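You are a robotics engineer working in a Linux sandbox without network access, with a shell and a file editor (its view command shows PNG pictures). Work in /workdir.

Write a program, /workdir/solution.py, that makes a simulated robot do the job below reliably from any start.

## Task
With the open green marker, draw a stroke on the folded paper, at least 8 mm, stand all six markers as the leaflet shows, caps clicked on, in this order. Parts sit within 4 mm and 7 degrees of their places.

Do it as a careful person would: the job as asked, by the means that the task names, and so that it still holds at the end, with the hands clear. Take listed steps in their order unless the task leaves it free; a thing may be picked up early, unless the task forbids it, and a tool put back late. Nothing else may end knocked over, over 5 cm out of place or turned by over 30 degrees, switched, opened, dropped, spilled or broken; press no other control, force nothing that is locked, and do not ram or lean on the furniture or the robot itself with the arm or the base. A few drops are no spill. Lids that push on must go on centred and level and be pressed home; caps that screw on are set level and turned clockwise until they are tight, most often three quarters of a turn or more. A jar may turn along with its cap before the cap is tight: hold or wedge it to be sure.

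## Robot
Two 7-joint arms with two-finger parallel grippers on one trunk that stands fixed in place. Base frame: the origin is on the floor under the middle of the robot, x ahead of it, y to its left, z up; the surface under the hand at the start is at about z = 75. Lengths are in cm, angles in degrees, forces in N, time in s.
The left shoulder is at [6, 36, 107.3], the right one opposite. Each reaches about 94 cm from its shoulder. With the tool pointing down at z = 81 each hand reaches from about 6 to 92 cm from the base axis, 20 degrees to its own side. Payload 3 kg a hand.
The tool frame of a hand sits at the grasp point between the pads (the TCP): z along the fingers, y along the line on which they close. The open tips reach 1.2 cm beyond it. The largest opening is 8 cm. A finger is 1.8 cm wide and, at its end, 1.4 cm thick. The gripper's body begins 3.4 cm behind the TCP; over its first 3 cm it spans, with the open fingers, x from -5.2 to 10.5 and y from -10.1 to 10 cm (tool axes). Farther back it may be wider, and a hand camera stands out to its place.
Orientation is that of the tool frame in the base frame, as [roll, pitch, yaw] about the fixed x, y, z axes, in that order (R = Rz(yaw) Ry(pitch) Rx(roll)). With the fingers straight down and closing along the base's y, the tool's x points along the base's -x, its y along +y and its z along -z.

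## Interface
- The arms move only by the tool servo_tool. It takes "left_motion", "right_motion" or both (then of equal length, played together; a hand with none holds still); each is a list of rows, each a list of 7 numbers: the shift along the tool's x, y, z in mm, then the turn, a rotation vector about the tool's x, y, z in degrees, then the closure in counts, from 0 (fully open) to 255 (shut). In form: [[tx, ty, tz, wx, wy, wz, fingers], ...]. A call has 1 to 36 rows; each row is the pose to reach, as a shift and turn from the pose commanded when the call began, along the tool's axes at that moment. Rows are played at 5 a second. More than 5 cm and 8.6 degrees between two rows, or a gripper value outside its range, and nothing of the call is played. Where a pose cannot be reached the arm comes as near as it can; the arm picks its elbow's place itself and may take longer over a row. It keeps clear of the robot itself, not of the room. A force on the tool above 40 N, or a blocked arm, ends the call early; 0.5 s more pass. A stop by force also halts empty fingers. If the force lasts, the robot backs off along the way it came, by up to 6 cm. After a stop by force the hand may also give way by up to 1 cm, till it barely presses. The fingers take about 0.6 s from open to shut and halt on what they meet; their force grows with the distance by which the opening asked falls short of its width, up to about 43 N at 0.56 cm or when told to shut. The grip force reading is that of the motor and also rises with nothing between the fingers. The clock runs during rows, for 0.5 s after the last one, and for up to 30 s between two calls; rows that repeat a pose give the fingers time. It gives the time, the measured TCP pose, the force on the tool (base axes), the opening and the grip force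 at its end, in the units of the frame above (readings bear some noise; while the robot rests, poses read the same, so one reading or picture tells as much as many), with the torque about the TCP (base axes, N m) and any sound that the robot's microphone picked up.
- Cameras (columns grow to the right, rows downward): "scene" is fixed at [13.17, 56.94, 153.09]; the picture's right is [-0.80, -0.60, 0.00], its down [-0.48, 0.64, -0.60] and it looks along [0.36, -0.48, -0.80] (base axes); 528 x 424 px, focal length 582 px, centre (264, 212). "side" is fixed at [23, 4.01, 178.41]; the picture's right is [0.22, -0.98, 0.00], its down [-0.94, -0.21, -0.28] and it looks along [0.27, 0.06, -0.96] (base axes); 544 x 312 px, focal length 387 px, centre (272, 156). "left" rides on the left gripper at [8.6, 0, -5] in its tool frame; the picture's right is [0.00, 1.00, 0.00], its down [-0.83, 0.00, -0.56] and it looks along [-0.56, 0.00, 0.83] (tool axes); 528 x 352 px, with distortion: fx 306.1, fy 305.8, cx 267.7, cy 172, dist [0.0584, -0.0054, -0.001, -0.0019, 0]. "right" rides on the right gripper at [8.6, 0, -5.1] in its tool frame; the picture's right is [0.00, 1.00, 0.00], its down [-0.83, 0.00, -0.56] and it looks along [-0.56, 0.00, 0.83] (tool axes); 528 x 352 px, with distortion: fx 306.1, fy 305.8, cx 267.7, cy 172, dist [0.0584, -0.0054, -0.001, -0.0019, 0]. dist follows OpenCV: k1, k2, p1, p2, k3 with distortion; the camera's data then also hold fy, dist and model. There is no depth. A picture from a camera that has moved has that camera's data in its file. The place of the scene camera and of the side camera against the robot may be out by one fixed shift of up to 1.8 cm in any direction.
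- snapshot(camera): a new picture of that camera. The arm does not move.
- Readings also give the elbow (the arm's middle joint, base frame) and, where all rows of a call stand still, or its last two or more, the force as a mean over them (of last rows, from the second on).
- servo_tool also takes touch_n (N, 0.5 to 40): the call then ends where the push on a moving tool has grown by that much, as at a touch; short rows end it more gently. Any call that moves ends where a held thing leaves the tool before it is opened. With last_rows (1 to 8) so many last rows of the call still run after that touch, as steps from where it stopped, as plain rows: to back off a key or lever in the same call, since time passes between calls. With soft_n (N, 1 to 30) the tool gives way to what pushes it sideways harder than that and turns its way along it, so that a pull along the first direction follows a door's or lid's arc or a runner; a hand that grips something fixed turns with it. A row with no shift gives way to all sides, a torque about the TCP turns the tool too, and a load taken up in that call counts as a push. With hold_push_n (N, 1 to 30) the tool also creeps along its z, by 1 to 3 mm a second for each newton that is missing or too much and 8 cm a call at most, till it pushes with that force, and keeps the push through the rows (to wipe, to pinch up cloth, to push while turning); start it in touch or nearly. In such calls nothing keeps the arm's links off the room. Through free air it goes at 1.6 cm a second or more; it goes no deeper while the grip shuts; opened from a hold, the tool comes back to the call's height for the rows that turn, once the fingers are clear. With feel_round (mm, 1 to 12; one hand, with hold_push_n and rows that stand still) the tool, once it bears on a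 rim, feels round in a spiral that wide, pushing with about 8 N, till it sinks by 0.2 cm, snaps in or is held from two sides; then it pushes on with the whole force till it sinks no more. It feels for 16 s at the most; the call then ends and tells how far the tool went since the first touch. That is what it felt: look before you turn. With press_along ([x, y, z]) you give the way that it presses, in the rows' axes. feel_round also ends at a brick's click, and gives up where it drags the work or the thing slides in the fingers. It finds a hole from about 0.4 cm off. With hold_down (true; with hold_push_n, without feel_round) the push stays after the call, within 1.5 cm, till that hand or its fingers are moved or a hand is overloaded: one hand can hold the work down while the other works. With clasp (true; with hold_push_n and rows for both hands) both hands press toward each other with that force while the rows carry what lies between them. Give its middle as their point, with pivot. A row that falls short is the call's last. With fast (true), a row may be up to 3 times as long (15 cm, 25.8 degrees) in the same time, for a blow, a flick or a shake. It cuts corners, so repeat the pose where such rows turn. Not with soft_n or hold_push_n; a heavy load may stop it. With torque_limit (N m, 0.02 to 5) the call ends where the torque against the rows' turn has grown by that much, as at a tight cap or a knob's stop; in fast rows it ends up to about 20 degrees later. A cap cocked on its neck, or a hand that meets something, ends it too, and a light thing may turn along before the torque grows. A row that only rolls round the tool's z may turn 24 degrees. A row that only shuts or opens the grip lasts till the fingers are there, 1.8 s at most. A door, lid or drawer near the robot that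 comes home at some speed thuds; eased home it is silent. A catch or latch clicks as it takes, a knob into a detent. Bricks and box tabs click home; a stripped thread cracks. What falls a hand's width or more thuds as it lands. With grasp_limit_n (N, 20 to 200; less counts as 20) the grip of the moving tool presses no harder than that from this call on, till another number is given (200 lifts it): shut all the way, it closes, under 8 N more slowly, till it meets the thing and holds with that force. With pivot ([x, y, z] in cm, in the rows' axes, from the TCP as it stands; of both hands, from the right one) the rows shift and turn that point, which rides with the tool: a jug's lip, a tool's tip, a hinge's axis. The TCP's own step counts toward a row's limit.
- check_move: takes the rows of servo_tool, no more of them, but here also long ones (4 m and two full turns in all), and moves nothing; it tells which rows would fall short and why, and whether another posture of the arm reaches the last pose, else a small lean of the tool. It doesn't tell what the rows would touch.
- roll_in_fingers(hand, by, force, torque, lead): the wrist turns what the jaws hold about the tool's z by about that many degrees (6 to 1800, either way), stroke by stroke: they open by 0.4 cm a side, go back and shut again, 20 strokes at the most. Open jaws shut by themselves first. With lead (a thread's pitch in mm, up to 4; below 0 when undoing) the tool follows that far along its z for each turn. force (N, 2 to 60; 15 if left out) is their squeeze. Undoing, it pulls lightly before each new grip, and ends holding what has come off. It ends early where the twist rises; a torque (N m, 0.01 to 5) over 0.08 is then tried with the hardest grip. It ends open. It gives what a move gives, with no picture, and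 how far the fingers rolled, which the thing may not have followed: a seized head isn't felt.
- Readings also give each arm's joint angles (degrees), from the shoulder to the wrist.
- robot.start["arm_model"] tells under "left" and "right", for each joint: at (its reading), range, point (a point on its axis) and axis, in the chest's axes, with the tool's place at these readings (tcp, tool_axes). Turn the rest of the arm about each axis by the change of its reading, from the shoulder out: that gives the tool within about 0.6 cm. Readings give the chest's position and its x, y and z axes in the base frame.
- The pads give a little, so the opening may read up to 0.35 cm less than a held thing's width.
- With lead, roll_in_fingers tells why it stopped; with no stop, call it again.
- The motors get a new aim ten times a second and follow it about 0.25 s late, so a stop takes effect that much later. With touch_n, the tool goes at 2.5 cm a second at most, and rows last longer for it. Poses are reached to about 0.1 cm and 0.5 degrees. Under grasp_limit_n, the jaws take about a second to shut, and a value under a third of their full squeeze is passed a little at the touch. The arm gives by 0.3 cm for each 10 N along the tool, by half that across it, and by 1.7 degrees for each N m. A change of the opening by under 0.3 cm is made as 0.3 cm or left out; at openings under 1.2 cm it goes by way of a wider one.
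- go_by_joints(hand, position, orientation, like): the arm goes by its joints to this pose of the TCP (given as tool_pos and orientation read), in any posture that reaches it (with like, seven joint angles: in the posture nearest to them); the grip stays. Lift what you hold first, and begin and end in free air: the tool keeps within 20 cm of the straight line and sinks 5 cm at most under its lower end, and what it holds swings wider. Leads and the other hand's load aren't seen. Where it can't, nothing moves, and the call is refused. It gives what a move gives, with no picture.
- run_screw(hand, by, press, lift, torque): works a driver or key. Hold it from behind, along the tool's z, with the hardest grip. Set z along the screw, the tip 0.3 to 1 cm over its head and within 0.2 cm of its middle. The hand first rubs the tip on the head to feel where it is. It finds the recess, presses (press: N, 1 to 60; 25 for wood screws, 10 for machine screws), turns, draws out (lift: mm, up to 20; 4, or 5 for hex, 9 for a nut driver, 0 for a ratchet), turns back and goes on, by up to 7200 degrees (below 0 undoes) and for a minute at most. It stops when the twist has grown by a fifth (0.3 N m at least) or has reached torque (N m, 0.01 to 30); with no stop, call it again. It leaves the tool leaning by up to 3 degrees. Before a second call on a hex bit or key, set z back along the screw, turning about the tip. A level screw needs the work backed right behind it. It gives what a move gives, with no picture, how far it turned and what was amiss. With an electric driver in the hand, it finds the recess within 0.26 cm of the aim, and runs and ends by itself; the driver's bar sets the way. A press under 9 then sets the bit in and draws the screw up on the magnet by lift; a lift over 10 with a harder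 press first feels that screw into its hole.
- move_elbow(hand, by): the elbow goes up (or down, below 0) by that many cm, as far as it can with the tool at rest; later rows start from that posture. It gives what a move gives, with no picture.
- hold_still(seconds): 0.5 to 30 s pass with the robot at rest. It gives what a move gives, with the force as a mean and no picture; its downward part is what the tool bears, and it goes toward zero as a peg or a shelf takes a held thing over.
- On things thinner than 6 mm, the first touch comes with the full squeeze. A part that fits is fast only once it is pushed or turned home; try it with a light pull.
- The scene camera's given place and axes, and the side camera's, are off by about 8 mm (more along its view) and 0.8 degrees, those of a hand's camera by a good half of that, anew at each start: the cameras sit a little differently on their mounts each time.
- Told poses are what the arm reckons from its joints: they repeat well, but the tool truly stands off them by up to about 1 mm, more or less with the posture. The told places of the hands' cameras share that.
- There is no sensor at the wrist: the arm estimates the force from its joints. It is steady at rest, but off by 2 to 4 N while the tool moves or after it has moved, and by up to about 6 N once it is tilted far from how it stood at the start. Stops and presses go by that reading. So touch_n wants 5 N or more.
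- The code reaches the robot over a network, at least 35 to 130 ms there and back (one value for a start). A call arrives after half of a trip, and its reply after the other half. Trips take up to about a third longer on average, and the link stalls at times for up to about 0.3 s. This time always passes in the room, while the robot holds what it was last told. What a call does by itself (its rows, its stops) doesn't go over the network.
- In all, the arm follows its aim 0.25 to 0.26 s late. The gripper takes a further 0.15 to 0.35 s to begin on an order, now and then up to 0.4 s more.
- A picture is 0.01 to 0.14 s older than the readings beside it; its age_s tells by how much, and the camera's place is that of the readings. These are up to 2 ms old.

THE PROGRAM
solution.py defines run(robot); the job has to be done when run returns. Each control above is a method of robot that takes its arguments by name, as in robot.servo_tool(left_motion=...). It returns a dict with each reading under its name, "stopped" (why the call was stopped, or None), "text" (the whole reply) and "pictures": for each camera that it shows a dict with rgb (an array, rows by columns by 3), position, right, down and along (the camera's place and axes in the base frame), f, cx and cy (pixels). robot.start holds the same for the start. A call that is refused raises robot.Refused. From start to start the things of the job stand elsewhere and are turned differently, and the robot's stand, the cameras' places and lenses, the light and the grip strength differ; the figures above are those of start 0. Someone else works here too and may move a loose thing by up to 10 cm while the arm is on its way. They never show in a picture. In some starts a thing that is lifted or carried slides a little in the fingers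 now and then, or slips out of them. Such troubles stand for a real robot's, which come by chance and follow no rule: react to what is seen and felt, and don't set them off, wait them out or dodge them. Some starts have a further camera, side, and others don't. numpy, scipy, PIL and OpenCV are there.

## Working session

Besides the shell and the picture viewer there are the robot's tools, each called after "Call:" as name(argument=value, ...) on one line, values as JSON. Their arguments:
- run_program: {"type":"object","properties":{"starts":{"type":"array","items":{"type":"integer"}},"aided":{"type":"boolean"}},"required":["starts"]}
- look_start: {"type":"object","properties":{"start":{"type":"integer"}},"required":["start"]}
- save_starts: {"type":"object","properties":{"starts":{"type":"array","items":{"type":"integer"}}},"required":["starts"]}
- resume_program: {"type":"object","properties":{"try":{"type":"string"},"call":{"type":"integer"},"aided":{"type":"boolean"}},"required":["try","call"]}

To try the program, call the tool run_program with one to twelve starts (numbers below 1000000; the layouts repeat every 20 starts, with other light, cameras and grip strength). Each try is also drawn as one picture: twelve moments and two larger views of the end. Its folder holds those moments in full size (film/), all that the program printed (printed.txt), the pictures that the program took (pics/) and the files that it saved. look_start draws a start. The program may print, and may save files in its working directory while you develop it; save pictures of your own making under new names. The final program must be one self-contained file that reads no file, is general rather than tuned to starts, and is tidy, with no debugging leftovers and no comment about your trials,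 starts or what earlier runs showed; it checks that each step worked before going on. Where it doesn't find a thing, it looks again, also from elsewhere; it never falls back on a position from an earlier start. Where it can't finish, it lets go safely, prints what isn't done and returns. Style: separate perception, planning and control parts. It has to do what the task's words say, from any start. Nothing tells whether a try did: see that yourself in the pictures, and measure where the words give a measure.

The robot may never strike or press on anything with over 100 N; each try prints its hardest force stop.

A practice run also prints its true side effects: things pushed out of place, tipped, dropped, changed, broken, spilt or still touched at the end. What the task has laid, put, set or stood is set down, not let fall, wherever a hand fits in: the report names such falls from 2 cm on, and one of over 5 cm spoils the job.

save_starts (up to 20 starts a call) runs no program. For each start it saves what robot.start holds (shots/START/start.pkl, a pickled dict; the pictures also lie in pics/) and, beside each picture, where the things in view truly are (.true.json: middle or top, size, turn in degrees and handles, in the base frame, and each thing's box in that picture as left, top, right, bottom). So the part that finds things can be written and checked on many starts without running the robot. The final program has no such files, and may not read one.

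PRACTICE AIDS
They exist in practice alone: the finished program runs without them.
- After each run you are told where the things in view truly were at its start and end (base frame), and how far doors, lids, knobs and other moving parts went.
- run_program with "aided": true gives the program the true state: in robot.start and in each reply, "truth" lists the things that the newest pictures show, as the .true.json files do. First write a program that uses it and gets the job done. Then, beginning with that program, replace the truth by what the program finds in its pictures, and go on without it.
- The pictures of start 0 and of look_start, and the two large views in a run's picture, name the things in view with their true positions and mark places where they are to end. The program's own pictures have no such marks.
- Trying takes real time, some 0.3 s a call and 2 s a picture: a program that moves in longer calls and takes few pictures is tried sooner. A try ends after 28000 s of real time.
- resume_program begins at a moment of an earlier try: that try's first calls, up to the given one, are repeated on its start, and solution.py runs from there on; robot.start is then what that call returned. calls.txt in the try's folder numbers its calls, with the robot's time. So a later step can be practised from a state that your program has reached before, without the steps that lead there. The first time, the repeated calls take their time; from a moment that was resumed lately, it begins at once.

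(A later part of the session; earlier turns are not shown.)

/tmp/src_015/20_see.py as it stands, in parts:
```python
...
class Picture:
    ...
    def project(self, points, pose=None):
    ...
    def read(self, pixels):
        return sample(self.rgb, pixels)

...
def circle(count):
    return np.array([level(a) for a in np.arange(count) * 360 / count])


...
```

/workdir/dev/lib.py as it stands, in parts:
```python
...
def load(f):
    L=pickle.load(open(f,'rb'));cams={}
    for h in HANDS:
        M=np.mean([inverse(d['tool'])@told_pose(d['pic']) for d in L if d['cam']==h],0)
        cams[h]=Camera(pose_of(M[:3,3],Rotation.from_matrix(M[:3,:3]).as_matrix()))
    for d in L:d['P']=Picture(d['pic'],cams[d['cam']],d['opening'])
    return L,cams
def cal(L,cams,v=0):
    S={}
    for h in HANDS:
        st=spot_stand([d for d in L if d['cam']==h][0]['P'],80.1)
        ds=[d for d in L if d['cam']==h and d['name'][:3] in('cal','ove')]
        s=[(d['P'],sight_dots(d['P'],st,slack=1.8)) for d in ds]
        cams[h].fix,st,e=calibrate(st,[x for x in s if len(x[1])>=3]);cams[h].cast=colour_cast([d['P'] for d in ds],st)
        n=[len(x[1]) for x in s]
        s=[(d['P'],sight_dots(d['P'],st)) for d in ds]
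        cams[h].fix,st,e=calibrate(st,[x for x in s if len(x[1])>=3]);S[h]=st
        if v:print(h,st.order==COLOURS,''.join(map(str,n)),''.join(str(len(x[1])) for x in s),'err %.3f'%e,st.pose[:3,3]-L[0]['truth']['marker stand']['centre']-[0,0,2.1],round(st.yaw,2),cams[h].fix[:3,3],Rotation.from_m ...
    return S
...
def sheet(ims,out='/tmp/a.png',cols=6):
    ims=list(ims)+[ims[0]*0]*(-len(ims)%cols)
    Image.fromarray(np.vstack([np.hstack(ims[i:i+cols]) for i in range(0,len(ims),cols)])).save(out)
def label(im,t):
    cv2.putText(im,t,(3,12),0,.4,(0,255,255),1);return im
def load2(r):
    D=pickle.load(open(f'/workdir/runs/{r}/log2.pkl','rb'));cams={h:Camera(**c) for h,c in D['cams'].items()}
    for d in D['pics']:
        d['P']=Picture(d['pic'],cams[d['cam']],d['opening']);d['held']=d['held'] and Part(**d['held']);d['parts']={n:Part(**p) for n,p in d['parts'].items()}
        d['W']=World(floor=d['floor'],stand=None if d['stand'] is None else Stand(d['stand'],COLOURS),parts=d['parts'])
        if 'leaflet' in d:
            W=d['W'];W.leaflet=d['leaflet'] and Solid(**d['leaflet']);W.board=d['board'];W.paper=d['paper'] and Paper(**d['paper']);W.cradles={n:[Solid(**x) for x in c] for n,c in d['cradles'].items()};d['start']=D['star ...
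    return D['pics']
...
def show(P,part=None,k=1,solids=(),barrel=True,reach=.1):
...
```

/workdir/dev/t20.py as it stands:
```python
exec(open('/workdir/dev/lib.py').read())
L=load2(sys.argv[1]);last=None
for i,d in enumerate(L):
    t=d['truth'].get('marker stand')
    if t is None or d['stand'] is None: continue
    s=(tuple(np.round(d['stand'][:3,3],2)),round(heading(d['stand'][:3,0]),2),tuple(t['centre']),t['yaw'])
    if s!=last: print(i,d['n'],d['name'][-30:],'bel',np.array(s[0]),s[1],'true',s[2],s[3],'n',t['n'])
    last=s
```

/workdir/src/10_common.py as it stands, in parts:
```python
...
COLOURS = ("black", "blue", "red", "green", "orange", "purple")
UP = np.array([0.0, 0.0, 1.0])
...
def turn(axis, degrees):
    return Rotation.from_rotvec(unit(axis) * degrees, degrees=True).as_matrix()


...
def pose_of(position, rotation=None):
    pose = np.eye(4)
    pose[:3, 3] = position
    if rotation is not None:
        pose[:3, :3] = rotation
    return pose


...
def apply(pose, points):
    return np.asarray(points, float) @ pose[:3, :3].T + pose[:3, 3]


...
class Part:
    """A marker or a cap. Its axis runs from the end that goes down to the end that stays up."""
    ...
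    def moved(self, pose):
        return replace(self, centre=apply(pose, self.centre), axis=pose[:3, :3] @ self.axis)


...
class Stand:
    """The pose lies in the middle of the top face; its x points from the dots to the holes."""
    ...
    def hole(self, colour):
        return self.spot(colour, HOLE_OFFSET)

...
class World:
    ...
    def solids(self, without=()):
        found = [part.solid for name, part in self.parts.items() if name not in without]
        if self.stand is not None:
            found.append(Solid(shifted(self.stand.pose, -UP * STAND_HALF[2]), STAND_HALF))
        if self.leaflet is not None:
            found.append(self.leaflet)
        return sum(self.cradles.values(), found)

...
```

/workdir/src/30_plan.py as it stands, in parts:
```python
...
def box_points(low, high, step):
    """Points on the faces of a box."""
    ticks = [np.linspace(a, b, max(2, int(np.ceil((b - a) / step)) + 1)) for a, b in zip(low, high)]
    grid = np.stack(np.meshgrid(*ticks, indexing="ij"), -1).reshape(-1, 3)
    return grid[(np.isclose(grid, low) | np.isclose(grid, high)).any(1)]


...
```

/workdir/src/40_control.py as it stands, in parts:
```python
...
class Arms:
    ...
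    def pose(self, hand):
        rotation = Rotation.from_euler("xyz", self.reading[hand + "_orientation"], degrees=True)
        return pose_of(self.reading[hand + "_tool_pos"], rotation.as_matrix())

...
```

```bash
cd /workdir; cat src/20_see.py
```

```text
# ======================================================================================
# Perception
# ======================================================================================

# Colours as (log red/green, log blue/green), and the share of that at which a pixel begins to count.
CHROMA = {"blue": ((-0.45, 1.03), 0.25), "red": ((1.3, -0.08), 0.25), "green": ((-1.2, -0.47), 0.23),
          "orange": ((0.65, -1.0), 0.46), "purple": ((0.57, 1.05), 0.2)}
WOOD = np.array([0.18, -0.36])
BLACK = np.array([-0.07, 0.04])


def ramp(value, low, high):
    return np.clip((value - low) / (high - low), 0, 1)


def chroma_of(rgb):
    logs = np.log(rgb + 3)
    return logs[..., [0, 2]] - logs[..., 1:2]


def sample(image, pixels):
    flat = np.asarray(pixels, np.float32).reshape(len(pixels), -1, 2)
    found = cv2.remap(image, flat, None, cv2.INTER_LINEAR, borderMode=cv2.BORDER_REPLICATE)
    return found.reshape(np.shape(pixels)[:-1] + image.shape[2:])


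@dataclass
class Camera:
    """A hand camera: its told place on the tool, the error of that place, and its colour cast."""
    mount: np.ndarray
    fix: np.ndarray = field(default_factory=lambda: np.eye(4))
    cast: np.ndarray = field(default_factory=lambda: np.zeros(2))

    def tool_for_view(self, target, distance, yaw, slant):
        """The tool pose that looks at the target toward yaw, slanted from straight down."""
        along = self.mount[:3, 2]
        rotation = tool_rotation(yaw, slant - np.degrees(np.arctan2(-along[0], along[2])))
        return pose_of(target - rotation @ (distance * along + self.mount[:3, 3]), rotation)


def told_pose(data):
    axes = np.column_stack([data["right"], data["down"], data["along"]])
    return pose_of(data["position"], Rotation.from_matrix(axes).as_matrix())


def hand_outline(tool, opening):
    """The fingers and the palm, as far as they hide things from a camera."""
    found = [Solid(tool @ pose_of([0, 0, -7.8]), np.array([2.2, 10.3, 4.2]), 0.15)]
    for side in (-1, 1):
        found.append(Solid(tool @ pose_of([0, side * (opening / 2 + 0.8), 0.1]), np.array([0.9, 0.7, 1.0]), 0.14))
        found.append(Solid(tool @ pose_of([0, side * (opening / 2 + 1.8), -2.3]), np.array([1.1, 0.9, 1.4]), 0.14))
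    return found


class Picture:
    def __init__(self, data, camera, opening):
        self.camera = camera
        self.told = told_pose(data)
        self.opening = opening
        self.rgb = np.asarray(data["rgb"], np.float32)
        self.focal = np.array([data["f"], data.get("fy", data["f"])])
        self.middle = np.array([data["cx"], data["cy"]])
        self.lens = np.array(data.get("dist", np.zeros(5)), float)

    @property
    def pose(self):
        return self.told @ self.camera.fix

    @property
    def eye(self):
        return self.pose[:3, 3]

    @property
    def tool(self):
        return self.told @ inverse(self.camera.mount)

    def project(self, points, pose=None):
        local = apply(inverse(self.pose if pose is None else pose), points)
        flat = np.clip(local[..., :2] / np.maximum(local[..., 2:], 1e-3), -2, 2)
        x, y = flat[..., 0], flat[..., 1]
        k1, k2, p1, p2, k3 = self.lens
        r2 = x * x + y * y
        gain = 1 + r2 * (k1 + r2 * (k2 + r2 * k3))
        bent = np.stack([x * gain + 2 * p1 * x * y + p2 * (r2 + 2 * x * x),
                         y * gain + p1 * (r2 + 2 * y * y) + 2 * p2 * x * y], -1)
        return bent * self.focal + self.middle

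    def on_level(self, pixels, height):
        matrix = np.array([[self.focal[0], 0, self.middle[0]], [0, self.focal[1], self.middle[1]], [0, 0, 1]])
        flat = cv2.undistortPoints(np.array(pixels, float).reshape(-1, 1, 2), matrix, self.lens)[:, 0]
        rays = np.column_stack([flat, np.ones(len(flat))]) @ self.pose[:3, :3].T
        return self.eye + rays * (height - self.eye[2]) / np.minimum(rays[:, 2:], -1e-3)

    def scale(self, point):
        """Pixels to a cm at that point."""
        return self.focal[0] / max(2.0, (point - self.eye) @ self.pose[:3, 2])

    def read(self, pixels):
        return sample(self.rgb, pixels)

    def shows(self, points, solids=(), border=4):
        pixels = self.project(points)
        inside = ((pixels > border) & (pixels < np.array(self.rgb.shape[1::-1]) - border)).all(-1)
        return inside & in_sight(self.eye, points, hand_outline(self.tool, self.opening) + list(solids))

    def likeness(self, rgb, colour):
        """From 0 to 1: how much these pixel values look like a colour other than black."""
        ideal, onset = CHROMA[colour]
        chroma = chroma_of(rgb) - self.camera.cast
        along = chroma @ unit(ideal)
        off = np.abs(chroma @ unit([-ideal[1], ideal[0]])) / np.maximum(along, 0.05)
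        return ramp(along / norm(ideal), onset, onset + 0.18) * ramp(off, 0.55, 0.38)


def in_sight(eye, points, solids):
    """Which points no solid hides from the eye."""
    free = np.ones(np.shape(points)[:-1], bool)
    for solid in solids:
        origin = (eye - solid.pose[:3, 3]) @ solid.pose[:3, :3]
        way = (points - eye) @ solid.pose[:3, :3] + 1e-9
        half = solid.half + solid.radius
        a, b = (-half - origin) / way, (half - origin) / way
        enter, leave = np.minimum(a, b).max(-1), np.maximum(a, b).min(-1)
        free &= (enter > leave) | (enter > 1) | (leave < 0)
    return free


def find_edges(picture, pixels, normals, colour, reach, scale):
    """Where a coloured area ends along each outward normal: offsets in pixels, and their weights."""
    reach, glint = 1.5 + reach * scale, int(0.4 * scale)
    steps = np.arange(-2 * int(reach + 6 + glint), 2 * int(reach + 6 + glint) + 1) / 2
    line = pixels[:, None] + steps[:, None] * normals[:, None]
    across = (normals[:, ::-1] * [1, -1])[:, None]
    rgb = np.mean([picture.read(line + k * across) for k in (-1.2, 0, 1.2)], axis=0)
    if colour == "black":
        rgb = grey_opening(rgb, size=(1, 2 * glint + 1, 1))
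    slope = np.linalg.norm(gaussian_filter1d(rgb, 2.0, axis=1, order=1), axis=-1)
    calm = uniform_filter1d(rgb, 5, axis=1)
    inner, outer = np.roll(calm, 5, axis=1), np.roll(calm, -5, axis=1)
    if colour == "black":
        dark, light = inner.mean(-1) + 3, outer.mean(-1) + 3
        usual = np.percentile(dark[:, np.abs(steps + 2) <= 2], 60)
        sign = ramp(light / dark, 1.05, 1.6) * ramp(dark / usual, 2.2, 1.4)
    else:
        fading = ramp((chroma_of(inner) - chroma_of(outer)) @ unit(CHROMA[colour][0]), 0.05, 0.25)
        sign = np.maximum(picture.likeness(inner, colour) - picture.likeness(outer, colour), 0.6 * fading)
    before, after = np.roll(slope, 1, axis=1), np.roll(slope, -1, axis=1)
    peak = (slope >= before) & (slope > after) & (np.abs(steps) <= reach)
    worth = peak * sign * np.sqrt(np.minimum(1, 6 * slope / (calm.mean(-1) + 6)))
    best = np.arange(len(pixels)), np.argmax(worth * np.exp(-0.7 * (steps / reach) ** 2), axis=1)
    nudge = 0.25 * (after[best] - before[best]) / np.maximum(2 * slope[best] - before[best] - after[best], 1e-6)
    weights = np.where(worth[best] > 0.2, worth[best], 0)
    return np.where(weights > 0, steps[best[1]] + nudge, 0), weights


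def blobs(mask, least=6):
    """The middles and areas of the connected patches of a mask."""
    _, _, stats, middles = cv2.connectedComponentsWithStats(mask.astype(np.uint8))
    keep = 1 + np.flatnonzero(stats[1:, cv2.CC_STAT_AREA] >= least)
    return middles[keep], stats[keep, cv2.CC_STAT_AREA]


def disc(radius):
    return cv2.getStructuringElement(cv2.MORPH_ELLIPSE, (2 * int(radius) + 1,) * 2)


def circle(count):
    return np.array([level(a) for a in np.arange(count) * 360 / count])


# ---- The stand, and the cameras' true places ----

def spot_stand(picture, height):
    """A first place of the stand, from a row of coloured dots on wood with holes on one side."""
    soft = cv2.GaussianBlur(picture.rgb, (0, 0), 0.8)
    names, spots = [], []
    for colour in CHROMA:
        for pixel, area in zip(*blobs(picture.likeness(soft, colour) > 0.6)):
            spot = picture.on_level(pixel, height)[0]
            rim = picture.project(spot + DOT_RADIUS * circle(12)).astype(np.float32)
            round_it = np.median(chroma_of(picture.read(picture.project(spot + 1.2 * circle(12)))), axis=0)
            if 0.25 < area / max(cv2.contourArea(rim), 1) < 2.6 and norm(round_it - picture.camera.cast - WOOD) < 0.3:
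                names.append(colour)
                spots.append(spot)
    spots, best = np.array(spots), {}
    for a, b in itertools.combinations(spots, 2):
        count = round(norm(b - a) / HOLE_PITCH)
        if count in (4, 5) and abs(norm(b - a) / count / HOLE_PITCH - 1) < 0.1:
            gaps = np.linalg.norm(spots - (a + np.arange(count + 1)[:, None, None] * (b - a) / count), axis=-1)
            row = {names[gap.argmin()]: k for k, gap in enumerate(gaps) if gap.min() < 0.7}
            if len(row) > len(best):
                best, first, pitch = row, a, (b - a) / count
    if len(best) < len(CHROMA):
        return None
    options = []
    for black in set(range(max(best.values()) - 5, 6)) - set(best.values()):
        slots = {**best, "black": black}
        for sense in (-1, 1):
            pose = pose_of(first + pitch * np.mean(list(slots.values())), turn(UP, heading(sense * pitch) + 90))
            options.append(Stand(pose @ pose_of([-DOT_OFFSET, 0, 0]), tuple(sorted(slots, key=slots.get)[::sense])))
    return max(options, key=lambda stand: wood_share(picture, stand))


def wood_share(picture, stand):
    """How much of the supposed top face looks like the wood between the dots."""
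    def look(rows):
        spots = apply(stand.pose, [[x, y, 0] for x in rows for y in (-13, -9, -4.5, 0, 4.5, 9, 13)])
        return picture.read(picture.project(spots))
    wood = np.median(look([DOT_OFFSET]), axis=0)
    alike = np.linalg.norm(chroma_of(look([DOT_OFFSET, 0.5, 2.8])) - chroma_of(wood), axis=1) < 0.12
    dark = [stand.hole(c) for c in stand.order] + [stand.dot("black")] * 3
    ring = picture.read(picture.project(np.array(dark)[:, None] + 1.5 * circle(12)))
    sunk = picture.read(picture.project(dark)).mean(-1) < 0.7 * np.percentile(ring.mean(-1), 30, axis=1)
    return alike.mean() + sunk.mean()


def sight_dots(picture, stand, solids=(), slack=0.5):
    """The pixel in the middle of each dot that shows whole, within `slack` of where it is expected."""
    found, drift, ring = {}, [], circle(32)
    ticks = np.arange(-slack - DOT_RADIUS, slack + DOT_RADIUS, 0.1)
    patch = np.array([[x, y, 0] for x in ticks for y in ticks])
    for colour in list(CHROMA) + ["black"]:
        spot = stand.dot(colour)
        if colour != "black":
            mass = picture.likeness(picture.read(picture.project(spot + patch)), colour)
            if not 80 < mass.sum() < 260:
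                continue
            spot = spot + mass @ patch / mass.sum()
        elif drift:
            spot = spot + np.median(drift, axis=0)
        if not picture.shows(spot + DOT_RADIUS * ring, solids).all():
            continue
        design = np.column_stack([ring[:, :2], np.ones(len(ring))])
        for reach in (0.4, 0.2, 0.12):
            pixels = picture.project(spot + DOT_RADIUS * ring)
            outward = (picture.project(spot + (DOT_RADIUS + 0.01) * ring) - pixels) / 0.01
            offsets, weights = find_edges(picture, pixels, unit(outward), colour, reach, picture.scale(spot))
            offsets, trust = offsets / np.linalg.norm(outward, axis=1), weights
            for _ in range(4):
                change = np.linalg.lstsq(design * trust[:, None], offsets * trust, rcond=None)[0]
                rest = offsets - design @ change
                trust = weights / (1 + (rest / 0.04) ** 2)
            spot = spot + [change[0], change[1], 0]
        if np.mean((weights > 0) & (np.abs(rest) < 0.07)) > 0.75 and abs(change[2]) < 0.1:
            found[colour] = picture.project(spot)
            drift.append(spot - stand.dot(colour))
    return found


def nudged(stand, change):
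    return replace(stand, pose=pose_of(stand.pose[:3, 3] + change[:3], turn(UP, stand.yaw + change[3])))


def small_pose(change):
    return pose_of(change[:3], Rotation.from_rotvec(change[3:], degrees=True).as_matrix())


def dot_errors(stand, picture, dots, pose=None):
    """How far the dots are seen from where they should be, in cm across the line of sight."""
    errors = picture.project([stand.dot(c) for c in dots], pose) - np.array(list(dots.values()))
    return errors.ravel() / picture.scale(stand.pose[:3, 3])


def calibrate(stand, *series):
    """Fits the stand and the true places of cameras to one series of dot sightings from each camera.

    Returns the cameras' fixes, the stand and the remaining error.
    """
    def unpack(x):
        return [small_pose(change) for change in x[4:].reshape(-1, 6)], nudged(stand, x[:4])

    def errors(x):
        fixes, moved = unpack(x)
        return np.concatenate([dot_errors(moved, picture, dots, picture.told @ fix)
                               for fix, sightings in zip(fixes, series) for picture, dots in sightings])
    fit = least_squares(lambda x: np.append(errors(x), 0.08 * x[4:]), np.zeros(4 + 6 * len(series)),
                        loss="soft_l1", f_scale=0.1)
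    return *unpack(fit.x), float(np.sqrt(np.mean(errors(fit.x) ** 2)))


def stand_change(pictures, stand, solids):
    """By how much the stand has to be nudged to fit the pictures, or None if it is not about there."""
    sightings = [(picture, sight_dots(picture, stand, solids, 0.8)) for picture in pictures]
    sightings = [(picture, dots) for picture, dots in sightings if dots]
    if sum(len(dots) for _, dots in sightings) < 2:
        return None

    def errors(x):
        return np.concatenate([dot_errors(nudged(stand, x), *sighting) for sighting in sightings] + [x[2:] * [3, 0.03]])
    fit = least_squares(errors, np.zeros(4), loss="soft_l1", f_scale=0.1)
    return fit.x if np.sqrt(np.mean(fit.fun ** 2)) < 0.15 else None


def colour_cast(pictures, stand):
    spots = apply(stand.pose, [[x, y, 0] for x in (-2.6, -1.8, -1.0) for y in (-9, -4.5, 0, 4.5, 9)])
    seen = np.vstack([p.read(p.project(spots))[p.shows(spots)] for p in pictures])
    return np.median(chroma_of(seen), axis=0) - WOOD
```

```bash
cd /workdir; python3 dev/rep.py 010 013 018 019 | grep -E "^==|heard.*\| in" | sed -E 's/^ heard.*\| in/   in/; s/\| find_stand.*//' | paste - - | cut -c1-220
```

```text
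== 010_start11 147 end real 1232.46	   in 0.01 -0.02 -0.07 -0.07 0.04 0.04 -0.01 0.08 0.06 0.09 0.05 | touches 0 
== 010_start12 149 end real 1218.03	   in 0.03 0.04 0.02 0.05 -0.01 2.76 0.02* 0.05 0.09 0.14 0.12 0.06 | touches 3 
== 010_start13 136 end real 1148.12	   in 2.66 -0.03* 0.02 2.61 0.03* 2.63 -0.05* 2.68 -0.02* 0.00 0.03 0.01 0.05 0.07 0.06 | touches 9 
== 010_start15 142 end real 1201.97	   in 0.01 -0.06 0.08 -0.01 0.08 0.05 0.02 -0.01 0.07 0.05 0.03 | touches 0 
== 010_start17 131 end real 1155.36	   in 0.01 -0.01 0.08 0.08 0.04 0.16 0.05 0.10 0.11 0.07 0.09 | touches 1 
== 010_start3 131 end real 1110.33	   in 0.01 -0.04 -0.07 0.06 -0.02 0.04 0.08 0.04 0.06 0.02 0.03 | touches 0 
== 010_start4 136 end real 1181.93	   in 0.05 -0.01 2.92 0.10* 0.08 -0.05 3.03 0.10* 0.04 0.04 -0.00 -0.02 0.09 | touches 5 
== 010_start5 129 end real 1073.03	   in 0.01 -0.01 0.04 0.02 -0.03 0.05 0.00 0.00 -0.01 0.10 0.07 | touches 1 
== 010_start6 132 end real 1147.16	   in 0.07 0.02 -0.03 0.02 0.05 0.06 0.11 0.05 0.00 0.04 0.04 | touches 0 
== 010_start7 138 end real 1199.76	   in -0.03 -0.04 2.75 0.01* 2.81 0.03* 2.71 -0.03* 2.99 0.31* 0.11 0.15 0.08 -0.02 0.08 | touches 10 
== 013_start1019 137 end real 1376.33	   in 0.04 -0.04 0.08 0.00 0.03 0.02 0.02 0.04 0.02 0.07 0.03 | touches 1 
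== 013_start1132 139 end real 1417.20	   in 2.73 -0.04* 2.77 -0.01* 0.00 0.07 0.04 0.08 0.08 0.04 0.04 0.09 0.01 | touches 6 
== 013_start120 146 end real 1487.65	   in 0.24 -0.02 2.77 0.01* 2.79 -0.04* 0.03 0.07 0.09 0.15 0.15 0.19 0.14 | touches 6 
== 013_start1255 147 end real 1486.35	   in -0.03 -0.05 -0.01 0.09 0.03 0.14 0.16 0.02 -0.02 0.06 0.07 | touches 0 
== 013_start241 138 end real 1316.46	   in 0.00 -0.01 0.19 0.06 0.03 0.14 0.09 0.12 0.09 0.09 0.04 | touches 1 
== 013_start362 143 end real 1419.77	   in 0.03 0.09 0.03 0.01 0.00 0.02 0.07 0.06 0.03 0.17 0.05 | touches 0 
== 013_start488 138 end real 1396.57	   in 0.08 0.00 -0.01 -0.04 0.02 -0.01 -0.02 0.00 0.03 0.08 0.09 | touches 0 
== 013_start509 183 end real 1748.74	   in 0.07 0.06 2.81 0.03* 0.02 -0.04 0.03 -0.00 0.14 -0.04 0.04 0.01 | touches 3 
== 013_start630 138 end real 1339.88	   in 0.08 0.02 0.01 0.03 0.05 0.06 0.12 0.07 0.03 0.13 0.07 | touches 1 
== 013_start754 143 end real 1423.96	   in 0.03 0.02 -0.04 0.00 0.01 2.76 -0.02* 0.06 0.08 0.08 0.07 0.01 | touches 4 
== 013_start876 137 end real 1358.18	   in 0.06 0.02 0.02 0.05 0.01 0.07 0.00 0.05 0.07 0.07 0.13 | touches 1 
== 013_start998 138 end real 1328.83	   in -0.02 0.05 0.04 -0.03 0.04 -0.03 0.06 0.10 0.05 0.04 0.06 | touches 2 
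== 018_start24 159 end real 1417.70	   in 0.10 0.01 0.03 0.07 0.02 0.08 0.13 0.06 0.11 0.20 0.12 | touches 1 
== 018_start33  p51 end real 320.84	   in  | touches 0 
== 018_start40 178 end real 1668.12	   in 0.01 0.02 0.01 -0.07 -0.02 0.04 0.03 0.04 0.03 0.10 0.08 | touches 0 
== 018_start42 185 end real 1781.56	   in -0.01 0.08 2.75 -0.01* -0.06 2.71 0.04* -0.01 0.01 0.07 0.06 0.10 0.07 | touches 5 
== 018_start45 163 end real 1451.89	   in 0.03 0.02 -0.01 -0.05 -0.01 0.07 -0.01 -0.01 0.03 0.13 0.06 | touches 0 
== 018_start47 165 end real 1635.20	   in -0.01 0.02 0.04 2.68 0.07* -0.07 0.14 0.11 0.13 0.07 -0.00 0.01 | touches 3 
== 018_start51 188 end real 1938.17	   in 0.01 0.10 0.03 -0.03 -0.02 0.11 -0.02 0.05 0.10 0.04 -0.03 | touches 1 
== 018_start58 303 end real 2747.61	   in 0.03 0.03 0.08 0.02 0.01 2.87 2.31* 2.41* 2.20* 2.29* 2.41 2.42* 2.26* 2.30* 2.34* 2.28 2.35* 2.22* 2.25* 2.30* 2.33 2.32* 2.33* 2.31* 2.27* 2.33 2.23* 2.20* 2.24* 2.41* 2.30 2.1
== 019_start58 157 end real 1547.93	   in 0.02 0.05 0.04 -0.03 0.03 0.06 0.07 0.11 0.02 0.13 0.04 | touches 0 
== 019_start62 176 end real 1746.98	   in -0.10 0.02 -0.01 0.04 0.02 0.03 0.09 0.05 -0.02 0.10 0.02 | touches 2 
== 019_start63 335 end real 4329.27	   in 2.68 0.02* -0.01 0.04 -0.06 0.00 3.00 2.88* 3.06* 3.08* 3.07* 3.07 0.01* 0.08 0.21 -0.01 | touches 24 
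== 019_start70 209 end real 2252.61	   in 0.01 0.06 0.04 0.05 -0.04 2.93 2.98* 0.05* 0.06 0.06 0.06 0.10 0.05 | touches 6 
== 019_start72 175 end real 1794.52	   in 0.02 0.03 -0.02 -0.02 0.02 0.03 0.09 0.11 0.10 0.13 0.02 | touches 1 
== 019_start75 229 end real 1927.66	   in -0.02 0.06 0.02 0.05 -0.05 0.04 -0.02 0.08 0.14 0.04 | touches 0 
== 019_start76 292 end real 4480.36	   in -0.03 0.03 -0.01 0.09 0.06 0.04 0.08 0.06 -0.00 0.10 0.05 | touches 13 
== 019_start79 179 end real 1837.05	   in 0.03 0.01 0.08 0.13 -0.06 0.23 0.13 0.10 0.02 0.00 0.09 | touches 1 
```

```bash
cd /workdir; cat > dev/t21.py <<'E'
exec(open('/workdir/dev/lib.py').read())
import os
rows=[]
for r in sorted(glob.glob('/workdir/runs/01[0489]_*')):
    r=os.path.basename(r)
    try:D=pickle.load(open(f'/workdir/runs/{r}/log2.pkl','rb'))
    except Exception as e:continue
    seen=set();out=[]
    for d in D['pics']:
        h=d['held']
        if h and h['kind']!='cap' and d['name'].endswith('set_in/check_hold') and h['colour'] not in seen:
            seen.add(h['colour']);p=Part(**h).moved(d['tool']);T=d['truth'];t=[v for k,v in T.items() if k.endswith(p.name)][0];s=T['marker stand']
            st=Stand(pose_of(np.array(s['centre'])+[0,0,2.1],turn(UP,s['yaw']+90)),COLOURS);bs=Stand(d['stand'],COLOURS)
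            e=(np.array(t['centre'])-p.centre)[:2];eh=(bs.hole(p.colour)-st.hole(p.colour))[:2]
            rows.append((d['cam']=='left',COLOURS.index(p.colour),*e,*eh,bs.yaw-st.yaw,st.pose[1,3]));out.append('%s%s %.2f/%.2f'%(p.colour[:3],d['cam'][0].upper(),e[0],eh[0]))
    if out:print(r,'yaw %.1f'%rows[-1][6],'y %.0f'%rows[-1][7],' '.join(out))
R=np.array(rows,float)
for l in(0,1):
    m=R[:,0]==l;print('left' if l else 'right',m.sum(),R[m,2:7].mean(0),R[m,2:7].std(0),'total',(R[m,2:4]+R[m,4:6]).mean(0),(R[m,2:4]+R[m,4:6]).std(0))
E
python3 dev/t21.py
```

```text
010_start11 yaw 0.0 y -4 greL -0.01/-0.00 oraL 0.08/-0.00 bluR 0.08/-0.02 redR 0.02/-0.02 blaL 0.03/-0.02 purR 0.10/-0.01
010_start12 yaw 0.6 y 1 greL 0.07/-0.03 oraL 0.07/0.02 bluR 0.08/-0.14 redR 0.10/-0.09 blaL 0.03/-0.15 purR 0.11/0.05
010_start13 yaw -0.1 y -4 greL 0.02/0.07 oraL 0.04/0.06 bluR 0.01/0.08 redR 0.04/0.06 blaL -0.01/0.07 purR 0.10/0.03
010_start15 yaw -0.2 y -4 greL 0.03/-0.05 oraL 0.13/-0.05 redR 0.05/-0.03 blaL 0.11/-0.01 purR -0.01/-0.08 bluR 0.03/-0.01
010_start17 yaw 0.3 y -9 greL 0.08/-0.02 oraL 0.05/0.01 bluR 0.03/-0.08 redR 0.04/-0.04 blaL 0.04/-0.09 purR 0.12/0.06
010_start3 yaw -0.1 y -14 greL 0.10/-0.02 oraL 0.06/-0.02 bluR 0.05/-0.02 redR 0.00/-0.03 blaL -0.01/-0.02 purR 0.08/-0.05
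010_start4 yaw 0.3 y -4 greL 0.05/-0.02 oraL 0.05/0.05 bluR 0.19/-0.02 redR 0.18/0.01 blaL 0.07/-0.07 purR 0.23/0.01
010_start5 yaw 0.1 y 1 greL 0.04/0.05 oraL 0.01/0.05 bluR 0.01/0.04 redR 0.05/0.04 blaL -0.03/0.04 purR 0.04/0.05
010_start6 yaw 0.1 y 1 greL 0.15/-0.08 oraL 0.11/-0.06 bluR 0.08/-0.11 redR 0.10/-0.09 blaL 0.03/-0.12 purR 0.10/-0.04
010_start7 yaw -0.1 y 6 greL 0.09/0.03 oraL 0.02/0.04 bluR 0.10/0.05 redR 0.07/0.05 blaL 0.02/0.06 purR 0.11/0.04
014_start21 yaw -0.1 y -9 greL 0.03/-0.02 oraL 0.04/-0.03 blaL -0.07/-0.01 redR 0.06/-0.04
014_start23 yaw -0.1 y -14 greR 0.07/-0.07 oraL 0.09/-0.11 bluR 0.07/-0.04 redR 0.07/-0.05 blaL 0.04/-0.04 purR 0.09/-0.09
014_start24 yaw 0.0 y -4 greL -0.01/-0.04 bluR -0.02/-0.04 redR -0.02/-0.03 purR 0.04/-0.03 oraR 0.01/-0.03
014_start26 yaw 0.1 y 1 greL 0.06/0.01 oraL 0.06/0.02 bluR 0.04/-0.01 redR 0.01/0.00
014_start29 yaw -0.0 y -4 bluR 0.03/0.06 redR 0.04/0.06 blaL 0.04/0.06 purR 0.07/0.04 oraL 0.13/0.05
018_start24 yaw 0.1 y -4 greL 0.03/-0.03 oraR -0.05/-0.02 bluR 0.00/-0.04 redR 0.02/-0.03 blaL -0.09/-0.03 purR 0.02/-0.02
018_start40 yaw 0.3 y 1 greL 0.01/-0.02 oraL -0.02/0.00 bluR -0.02/-0.06 redR 0.04/-0.05 blaL 0.07/-0.10 purR 0.07/0.03
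018_start42 yaw 0.2 y -4 greL -0.03/0.03 oraL 0.06/0.03 bluR 0.12/0.01 blaL -0.03/0.00 purR 0.14/0.08 redR 0.04/-0.01
018_start45 yaw -0.3 y 1 greL 0.14/-0.07 oraL 0.19/-0.08 bluR 0.07/-0.07 redR 0.11/-0.10 blaL 0.14/-0.02 purR 0.15/-0.13
018_start47 yaw -0.1 y 6 greL 0.08/0.00 oraL 0.09/0.01 bluR 0.00/0.02 redL 0.06/0.02 blaL 0.06/0.04 purR 0.06/-0.01
018_start51 yaw 0.0 y -4 greL 0.09/-0.03 oraL 0.13/-0.04 bluR 0.03/-0.03 redR 0.10/-0.02 blaL 0.04/-0.03 purR 0.13/-0.01
018_start58 yaw -0.2 y -4 greR -0.03/0.01 oraL 0.02/-0.01 bluR -0.03/0.05 redR -0.06/0.03 blaL -0.09/0.06 purR -3.37/-0.03
019_start58 yaw -0.2 y -4 greL -0.07/-0.00 oraL -0.05/-0.02 bluR -0.01/0.04 redR 0.02/0.02 blaL -0.08/0.05 purR 0.05/-0.02
019_start62 yaw 0.2 y -4 greL 0.01/0.01 oraL 0.07/0.04 bluR 0.03/-0.01 redR 0.04/0.01 blaL -0.01/-0.02 purR 0.06/0.05
019_start63 yaw 0.8 y -14 greR 0.08/0.02 oraL 0.14/0.06 bluR 0.10/-0.08 redR 0.14/0.00 blaL 0.10/-0.09 purR 0.11/0.17
019_start70 yaw -0.9 y 1 greL 0.12/-0.12 oraL 0.52/-0.16 bluR 0.13/0.08 redR 0.12/-0.01 blaL 0.12/0.09 purR 0.08/-0.21
019_start72 yaw -0.0 y 1 greL 0.06/-0.04 oraL 0.05/-0.02 bluR 0.07/-0.02 redR 0.07/-0.03 blaL 0.04/-0.02 purR 0.07/-0.04
019_start75 yaw 0.2 y -4 greL 0.08/0.00 oraL 0.09/0.02 bluR -0.04/-0.06 redR 0.06/-0.04 blaL 0.05/-0.07 purR 0.07/-0.01
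019_start76 yaw 0.0 y -9 greL 0.04/-0.01 oraL 0.01/-0.01 bluR 0.00/-0.02 redR 0.08/-0.01 blaL -0.02/-0.01 purR 0.11/-0.01
019_start79 yaw -0.2 y 1 greL 0.05/-0.02 oraL 0.05/-0.05 bluR -0.12/0.04 redR -0.10/0.04 blaL 0.08/0.03 purR -0.13/-0.02
right 91 [ 0.02  0.01 -0.01 -0.01  0.03] [0.36 0.07 0.06 0.04 0.33] total [ 0. -0.] [0.37 0.07]
left 83 [ 0.05  0.01 -0.01 -0.01  0.02] [0.08 0.08 0.05 0.05 0.32] total [ 0.04 -0.  ] [0.07 0.07]
```

```bash
cd /workdir; awk '$1>=932 && $1<=950' runs/019_start63/debug.txt | cut -c1-230; sed -n '936,950p' runs/019_start63/calls.txt | cut -c1-330; awk '$1>=1119 && $1<=1165' runs/019_start63/debug.txt | cut -c1-200;  sed -n '1126,1134p' runs/019_start63/calls.txt | cut -c1-330
```

```text
 932 1719.4 p176 SETBACK find the orange cap was not found
 932 1719.4 p176 > put_cap orange
 932 1719.4 p176 > find orange cap
 944 1739.1 p179   .. go_by_joints stopped (right hand): the force on the tool passed its limit at 135 N (the readings are from after the stop); the commanded pose is now the measured one
 944 1739.1 p179 SETBACK swing_to the arm was stopped on its way
 945 1741.2 p179 > put_cap orange
 945 1741.2 p179 > find orange cap
936 1751.2 s go_by_joints
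937 1752.3 s hold_still
938 1752.3 s snapshot
939 1755.1 s go_by_joints
940 1756.2 s hold_still
941 1756.2 s snapshot
942 1759.1 s go_by_joints
943 1760.0 s go_by_joints
944 1761.0 s go_by_joints
945 1762.1 s hold_still
946 1762.1 s snapshot
947 1764.0 s go_by_joints
948 1765.1 s hold_still
949 1765.1 s snapshot
950 1767.9 s go_by_joints
1119 2123.9 p216 FAULT drop <blue cap [ 64.76 -21.57  99.8 ] [-0.007, -0.008, 1.0]>
1120 2125.8 p216   .. servo_tool heard: thud
1121 2127.3 p216 SETBACK bring fault
1123 2130.7 p216 > put_cap blue
1123 2130.7 p216 > find blue cap
1131 2143.1 p218   .. servo_tool stopped in row 8 (right hand): the force on the tool changed by as much as was asked; the commanded pose now lies on the row's line, as far along as the tool got
1131 2143.1 p218 SETBACK inspect the right hand met something on its way
1132 2144.4 p218 > put_cap blue
1132 2144.4 p218 > find blue cap
1140 2157.4 p220   .. servo_tool stopped in row 8 (right hand): the force on the tool changed by as much as was asked; the commanded pose now lies on the row's line, as far along as the tool got
1140 2157.4 p220 SETBACK inspect the right hand met something on its way
1141 2158.8 p220 > put_cap blue
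1141 2158.8 p220 > find blue cap
1149 2171.5 p222   .. servo_tool stopped in row 7 (right hand): the force on the tool changed by as much as was asked; the commanded pose now lies on the row's line, as far along as the tool got
1149 2171.5 p222 SETBACK inspect the right hand met something on its way
1150 2172.8 p222 > put_cap red
1150 2172.8 p222 > find red cap
1161 2192.1 p225     fit_loose 0.91
1164 2199.6 p225   .. servo_tool stopped in row 10 (left hand): the force on the tool changed by as much as was asked; the commanded pose now lies on the row's line, as far along as the tool got
1164 2199.6 p225 SETBACK inspect the left hand met something on its way
1165 2201.1 p225 > put_cap red
1165 2201.1 p225 > find red cap
1126 2160.7 s go_by_joints
1127 2161.7 s hold_still
1128 2161.8 s snapshot
1129 2165.0 s go_by_joints
1130 2166.0 s hold_still
1131 2166.1 s snapshot
1132 2169.5 s go_by_joints
1133 2171.5 s servo_tool
1134 2172.8 s servo_tool
```

```bash
cd /workdir; python3 dev/rep.py 019_start76 019_start75 019_start70 | grep -v REFUSED | cut -c1-200 | head -70
```

```text
== 019_start70 209 end real 2252.61
 stroke ['2.04'] loose .71 .60 .61 .74 .74 .72 .72 .72 .55 .73 .82 .95 .83 .92 .72 .76 .75 | pre .89 .03 .84 .81 .91 .88 .92 .94 .53 .84 .78 .87 .77 .82 .73 .76 .87
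 standing 1.00 .12 .00 .03 .98 1.00 .95 .93 .99 .87 .75 .84 .84 .97 .86 .97 .99 .83 .80 .99 .90 .92 .87 .81 .93 | slid oram.20 oram.19 blum.17 blum.13 blum.16 purm1.41 bluc.20 redc.27 blac.28
 hollow -1.4 -4.5 1.4 6.5 1.5 1.5 -1.4 -4.8 1.5 -1.5 -5.2 1.5 -0.4 -4.0 5.7 1.2 5.6 1.2 1.4
 heard thud:- snap:16.8 snap:14.5 snap:15.9 snap:17.1 snap:16.5 | in 0.01 0.06 0.04 0.05 -0.04 2.93 2.98* 0.05* 0.06 0.06 0.06 0.10 0.05 | touches 6 | find_stand 8 lay 3
     90  124.5 p25 FAULT paper [ 7.7  -4.32  0.  ]
     98  142.4 p25 SETBACK draw there is no room to draw with the marker held like this
    107  154.6 p28 FAULT part green marker [ 3.7  -0.35  0.  ]
    111  163.0 p29 SETBACK take the green marker is no longer where it was
    209  333.0 p46 FAULT drop <orange marker [39.42 -5.49 89.09] [0.002, 0.004, 1.0]>
    211  336.8 p46 SETBACK bring fault
    212  338.4 p46 FAULT stand [ 0.21 -4.06  0.  ]
    246  447.6 p54 SETBACK check_hold the orange marker slipped out of the fingers
    248  451.4 p54   .. servo_tool heard: thud
    292  530.7 p64 FAULT drop <orange marker [37.16 -5.34 86.96] [0.201, -0.308, 0.93]>
    294  534.3 p64 SETBACK bring fault
    563 1002.7 p123 FAULT slide purple marker (-1.42 4.48)
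    653 1152.3 p141 FAULT slide green cap (-0.06 -14.35)
    767 1339.5 p163 FAULT slide blue cap (-0.28 0.19)
    841 1457.5 p174 FAULT slide red cap (-0.19 -7.00)
    908 1576.3 p185 FAULT slide black cap (0.47 -7.26)
    942 1636.7 p192 FAULT slide black cap (-0.07 -21.70)
    980 1701.8 p199 FAULT slide black cap (0.34 -7.67)
== 019_start75 229 end real 1927.66
 stroke ['2.04'] loose .97 .95 .96 .90 1.00 .83 .98 .95 .95 .75 .98 .97 .91 .84 .90 .86 .85 .86 .47 .63 .97 .44 .68 | pre .91 .90 .91 .92 .61 .93 .99 .79 .96 .89 .81 .85 .87 .82
 standing .99 .97 .98 .99 .97 1.00 .95 .85 .99 1.00 .12 .98 .82 .99 .99 .95 1.00 .85 .85 .92 | slid blum.86 blam.40 purm.28
 hollow 5.7 1.5 1.3 1.5 1.1 1.5 -1.5 -4.2 2.8 1.5 1.5 3.5 1.5 1.5 -1.4 -4.8 -1.3 -2.3 1.5 4.4 0.6 4.7 0.6 1.5 1.5 1.5 1.5 1.5 1.1 1.5 1.5 1.5 1.5 1.5 1.5 1.3 1.5 1.5
 heard thud:- thud:- snap:15.4 snap:14.3 snap:14.7 snap:23.1 | in -0.02 0.06 0.02 0.05 -0.05 0.04 -0.02 0.08 0.14 0.04 | touches 0 | find_stand 4 lay 1
     92  119.5 p25 FAULT paper [2.77 4.04 0.  ]
     99  129.9 p26 SETBACK draw the paper is no longer where it was
    153  226.6 p36 FAULT part orange marker [ 1.24 -2.47  0.  ]
    162  234.8 p36 SETBACK make_room there is no way to the orange marker
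    241  360.3 p51 FAULT slide blue marker (-1.28 -1.67)
    327  509.9 p69 FAULT slide black marker (-0.81 -3.52)
    371  586.4 p78 FAULT slide purple marker (-2.35 -11.22)
    441  711.5 p89 FAULT slide green cap (0.09 11.44)
    443  716.5 p89 FAULT drop <green cap [ 51.09 -24.02  92.31] [-0.905, 0.422, 0.058]>
    444  718.8 p89   .. servo_tool heard: thud
    445  720.4 p89 SETBACK bring fault
    463  746.6 p92 SETBACK make_room there is no room to grip the green cap
    520  834.9 p106 SETBACK find the green cap was not found
    535  860.1 p109 SETBACK make_room there is no room to grip the green cap
    566  913.6 p116 FAULT slide orange cap (0.19 6.20)
    567  917.1 p116 FAULT drop <orange cap [ 49.77 -24.43  90.57] [0.082, -0.732, 0.677]>
    568  919.4 p116   .. servo_tool heard: thud
    569  921.2 p116 SETBACK bring fault
    734 1192.5 p145 FAULT slide red cap (-0.46 -22.37)
    787 1285.3 p152 FAULT slide red cap (0.27 19.36)
    787 1285.3 p152 FAULT stand [ 0.86 -3.57  0.  ]
    853 1390.1 p167   .. servo_tool stopped in row 10 (right hand): the force on the tool passed its limit at 43 N (the readings are from after the stop); the commanded pose is now the measured one
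    853 1390.1 p167 SETBACK take the right hand met something on its way
    949 1533.5 p189 SETBACK find the green cap was not found
   1022 1630.1 p205 SETBACK find the green cap was not found
   1034 1648.8 p208 SETBACK make_room there is no room to grip the green cap
   1106 1739.6 p224 SETBACK find the green cap was not found
== 019_start76 292 end real 4480.36
 stroke ['1.96'] loose .96 .98 .98 .98 .85 .93 .82 .84 .30 .25 .28 .93 .91 .93 .93 .91 .97 .98 .95 .93 .97 1.00 .97 .92 .93 .92 .92 .90 .90 .91 .83 .89 .92 .95 .98 .99 .94 .90 | pre .91 .87 .90 .91 .7
 standing 1.00 .94 .98 .97 .98 1.00 .00 .00 .98 .95 .95 .80 1.00 .81 .98 .97 .97 .99 .98 .81 .99 1.00 .94 1.00 .91 .94 | slid grem.14 grem.14 blum2.17 redm.15 orac.38 grec.22 redc.19
 hollow -1.4 -5.9 1.5 1.5 1.5 1.5 4.4 1.5 5.2 1.5 4.5 1.5 4.0 1.5 -0.8 -1.5 0.5 -1.5 1.5 -1.5 1.5 -1.5 -4.0 -1.5 -6.0 -1.4 -5.3 -0.5 -1.0 -7.6 1.5 1.5 1.3 -1.4 3.0 1.4 1.8 1.5 1.5 -1.4 -3.6 5.4 1.5 1.
 heard thud:- thud:- snap:15. snap:21.5 snap:17.6 snap:18.8 snap:14.7 | in -0.03 0.03 -0.01 0.09 0.06 0.04 0.08 0.06 -0.00 0.10 0.05 | touches 13 | find_stand 5 lay 4
     89  124.3 p24 FAULT paper [3.82 7.02 0.  ]
     98  137.0 p25 SETBACK draw the paper is no longer where it was
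    220  348.4 p47 FAULT slide blue marker (-1.67 11.15)
    405  672.8 p85 FAULT stand [-2.37  2.64  0.  ]
    408  679.5 p85 FAULT drop <green cap [52.48 -8.54 94.26] [-0.004, 0.001, 1.0]>
    409  681.7 p85   .. servo_tool heard: thud
    410  683.5 p85 SETBACK bring fault
    439  730.4 p91 FAULT drop <green cap [54.85 -8.69 90.18] [-0.048, -0.016, 0.999]>
    440  732.6 p91   .. servo_tool heard: thud
    441  734.4 p91 SETBACK bring fault
```

```bash
cd /workdir; python3 dev/rep.py 019_start76 | grep -v REFUSED | cut -c1-170 | sed -n '16,60p'; python3 dev/t20.py 019_start76 | tail -12;  awk '$1>=212 && $1<=292' runs/019_start70/debug.txt | cut -c1-220 | head -30
```

```text
    448  747.1 p92 SETBACK inspect the right hand met something on its way
    515  856.4 p109 SETBACK find the green cap was not found
    541  904.7 p116 FAULT slide orange cap (0.56 -4.37)
    562  942.7 p121 SETBACK bring there is no way to the stand
    592 1023.9 p125 SETBACK inspect the right hand met something on its way
    610 1056.8 p129 SETBACK inspect the right hand met something on its way
    629 1090.1 p133 SETBACK inspect the right hand met something on its way
    648 1129.1 p138 FAULT part blue cap [0.31 0.42 0.  ]
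    652 1168.8 p138 SETBACK make_room the left hand met something on its way
    785 1584.0 p163 SETBACK put_cap the blue cap could not be gripped the right way round
    877 1853.2 p178 SETBACK make_room the left hand met something on its way
    907 1936.4 p183 SETBACK make_room the left hand met something on its way
    923 1961.0 p186 SETBACK inspect the left hand met something on its way
    939 1984.0 p189 SETBACK inspect the left hand met something on its way
    956 2006.3 p192 SETBACK inspect the left hand met something on its way
    972 2029.1 p195 SETBACK inspect the left hand met something on its way
   1373 2732.6 p264 FAULT slide blue cap (0.15 3.43)
   1480 2908.3 p282 FAULT slide red cap (-0.25 -17.81)
122 579 etch/_ffind/find/overview/view bel [59.   -9.05 80.11] -179.94 true (63.0, -9.0, 78.0) -90.0 n 579
130 616 etch/_ffind/find/overview/view bel [59.   -9.05 80.11] -179.94 true (63.1, -8.9, 78.0) -90.0 n 616
148 699 d/find/inspect/orient_cap/view bel [59.   -9.05 80.11] -179.94 true (63.1, -9.0, 78.0) -90.0 n 699
196 977 etch/_ffind/find/overview/view bel [59.   -9.05 80.11] -179.94 true (63.2, -6.6, 78.0) -90.0 n 977
211 1070 et_in/bring/measure_stand/view bel [63.18 -6.66 80.11] -0.07 true (63.2, -6.6, 78.0) -90.0 n 1070
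213 1081 resent/measure_hold/check_hold bel [63.21 -6.64 80.11] 0.07 true (63.2, -6.6, 78.0) -90.0 n 1081
215 1090 empt/put_cap/set_in/check_hold bel [63.21 -6.63 80.11] 0.05 true (63.2, -6.6, 78.0) -90.0 n 1090
221 1114 empt/put_cap/set_in/check_hold bel [63.21 -6.63 80.11] 0.04 true (63.2, -6.6, 78.0) -90.0 n 1114
238 1232 empt/put_cap/set_in/check_hold bel [63.2  -6.63 80.11] 0.05 true (63.2, -6.6, 78.0) -90.0 n 1232
249 1291 empt/put_cap/set_in/check_hold bel [63.2  -6.62 80.11] 0.05 true (63.2, -6.6, 78.0) -90.0 n 1291
267 1388 empt/put_cap/set_in/check_hold bel [63.2  -6.62 80.11] 0.03 true (63.2, -6.6, 78.0) -90.0 n 1388
285 1495 empt/put_cap/set_in/check_hold bel [63.21 -6.62 80.11] 0.03 true (63.2, -6.6, 78.0) -90.0 n 1495
 212  338.4 p46 > stand_marker orange
 212  338.4 p46 FAULT stand [ 0.21 -4.06  0.  ]
 212  338.4 p46 > bring left
 215  340.9 p47     fit_held 0.20
 215  340.9 p47   own <orange marker [ 0.06 -0.03 -0.07] [0.994, 0.002, -0.109]> 0.30 False
 215  340.9 p47 hold orange marker [-0.41 -0.05 -0.04] lean 4.6 side 0.2 w 0.63 err [-0.01 -0.64  6.32] tilt 0.2/6 yaw 56/-3.0
 218  346.3 p48     fit_held 0.17
 218  346.3 p48     fit_held 0.54
 218  346.3 p48   side <orange marker [-0.46 -0.05 -0.04] [0.999, 0.0, -0.048]>
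 218  346.3 p48 hold orange marker [-0.41 -0.05 -0.04] lean 4.6 side 0.2 w 0.60 err [-0.01 -0.44  6.32] tilt 0.2/5 yaw 56/-2.0
 218  346.3 p48     stand_change [-0.52 -0.44 -0.   -0.07]
 221  381.2 p48 > find_stand right
 230  392.7 p51     stand_change [-0.05  0.06  0.    0.03]
 236  401.7 p52     fit_held 0.14
 236  401.7 p52   own <orange marker [ 0.26 -0.05 -0.14] [1.0, -0.0, 0.02]> 0.88 False
 236  401.7 p52 hold orange marker [-0.41 -0.05 -0.04] lean 4.6 side 0.2 w 0.60 err [ 0.01 -0.48  6.41] tilt 0.2/4 yaw -97/0.0
 239  407.3 p53     fit_held 0.19
 239  407.3 p53     fit_held 0.67
 239  407.3 p53   side <orange marker [-5.99 -0.02  0.25] [0.999, 0.001, -0.042]>
 239  407.3 p53     fit_held 0.93
 239  407.3 p53 hold orange marker [-6.18 -0.02 -0.09] lean 2.4 side 0.0 w 0.60 err [-0.5  -0.5   0.66] tilt 2.2/4 yaw -1/1.0
 239  407.3 p53     stand_change [ 0.05 -0.16 -0.01 -0.16]
 246  447.6 p54 SETBACK check_hold the orange marker slipped out of the fingers
 248  451.4 p54   .. servo_tool heard: thud
 248  451.4 p54 > stand_marker orange
 253  461.7 p55     fit_standing 0.12
 253  461.7 p55 standing False <orange marker [53.44 -5.73 84.08] [0.0, 0.0, 1.0]> (29.60 -5.60 76.80)
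 256  464.8 p56     fit_standing 0.00
 256  464.8 p56 standing False <orange marker [53.44 -5.73 84.08] [0.0, 0.0, 1.0]> (29.60 -5.60 76.80)
 259  469.3 p57     fit_standing 0.03
```

```bash
cd /workdir; cat > dev/t22.py <<'E'
exec(open('/workdir/dev/lib.py').read())
L=load2(sys.argv[1]);ims=[]
for i in map(int,sys.argv[2:]):
    d=L[i];P=d['P'];im=show(P)
    W=d['W']
    for s,c in [(x,(255,255,0)) for x in W.solids()]:
        pts=apply(s.pose,box_points(-s.half-1e-3,s.half+1e-3,3.));pts=pts[(pts-P.eye)@P.pose[:3,2]>3]
        for p in P.project(pts):cv2.circle(im,tuple(p.round().astype(int).tolist()),1,c,-1)
    ims.append(label(im,'%d %s %s'%(i,d['cam'],d['name'][-30:])));print(i,d['n'],d['cam'],d['tool'][:3,3],d['tool'][:3,2],d['joints'][d['cam']],'leaflet',W.leaflet.pose[:3,3],W.leaflet.half)
print({k:(v['centre'],v['yaw']) for k,v in d['truth'].items()})
sheet(ims,cols=min(3,len(ims)))
E
python3 dev/t22.py 019_start63 177 178 179 180 218 225
```

```text
177 936 left [ 57.62  11.92 104.11] [-0.48 -0.   -0.87] [11.7 22.8 11.4 90.1  6.7 94.3 22.4] leaflet [89.98  0.57 85.13] [10.  24.  16.5]
178 940 right [ 58.21 -40.26 104.24] [-0.48  0.   -0.88] [-2.9 15.6 -1.1 99.7 -1.6 93.6 -3.4] leaflet [89.98  0.57 85.13] [10.  24.  16.5]
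179 943 right [ 53.87 -14.45 104.19] [-0.49 -0.   -0.87] [ 11.6  14.7   9.7 101.6   7.7  91.2  20. ] leaflet [89.98  0.57 85.13] [10.  24.  16.5]
180 948 right [ 69.82 -22.15 104.96] [-0.49 -0.   -0.87] [  8.1  45.8   4.5  50.8   2.6 112.1  12.5] leaflet [89.98  0.57 85.13] [10.  24.  16.5]
218 1129 right [ 67.27 -20.53  92.43] [ 0.01  0.24 -0.97] [ 25.8  23.8 -15.3 110.4  28.1  46.2  84.9] leaflet [89.98  0.57 85.13] [10.  24.  16.5]
225 1161 left [66.    8.87 85.71] [-0.02 -0.24 -0.97] [ 42.3  35.8 -22.1 104.   39.   43.8  82.7] leaflet [89.98  0.57 85.13] [10.  24.  16.5]Traceback (most recent call last):
  File "/workdir/dev/t22.py", line 10, in <module>
    print({k:(v['centre'],v['yaw']) for k,v in d['truth'].items()})
                          ~^^^^^^^
KeyError: 'yaw'
```

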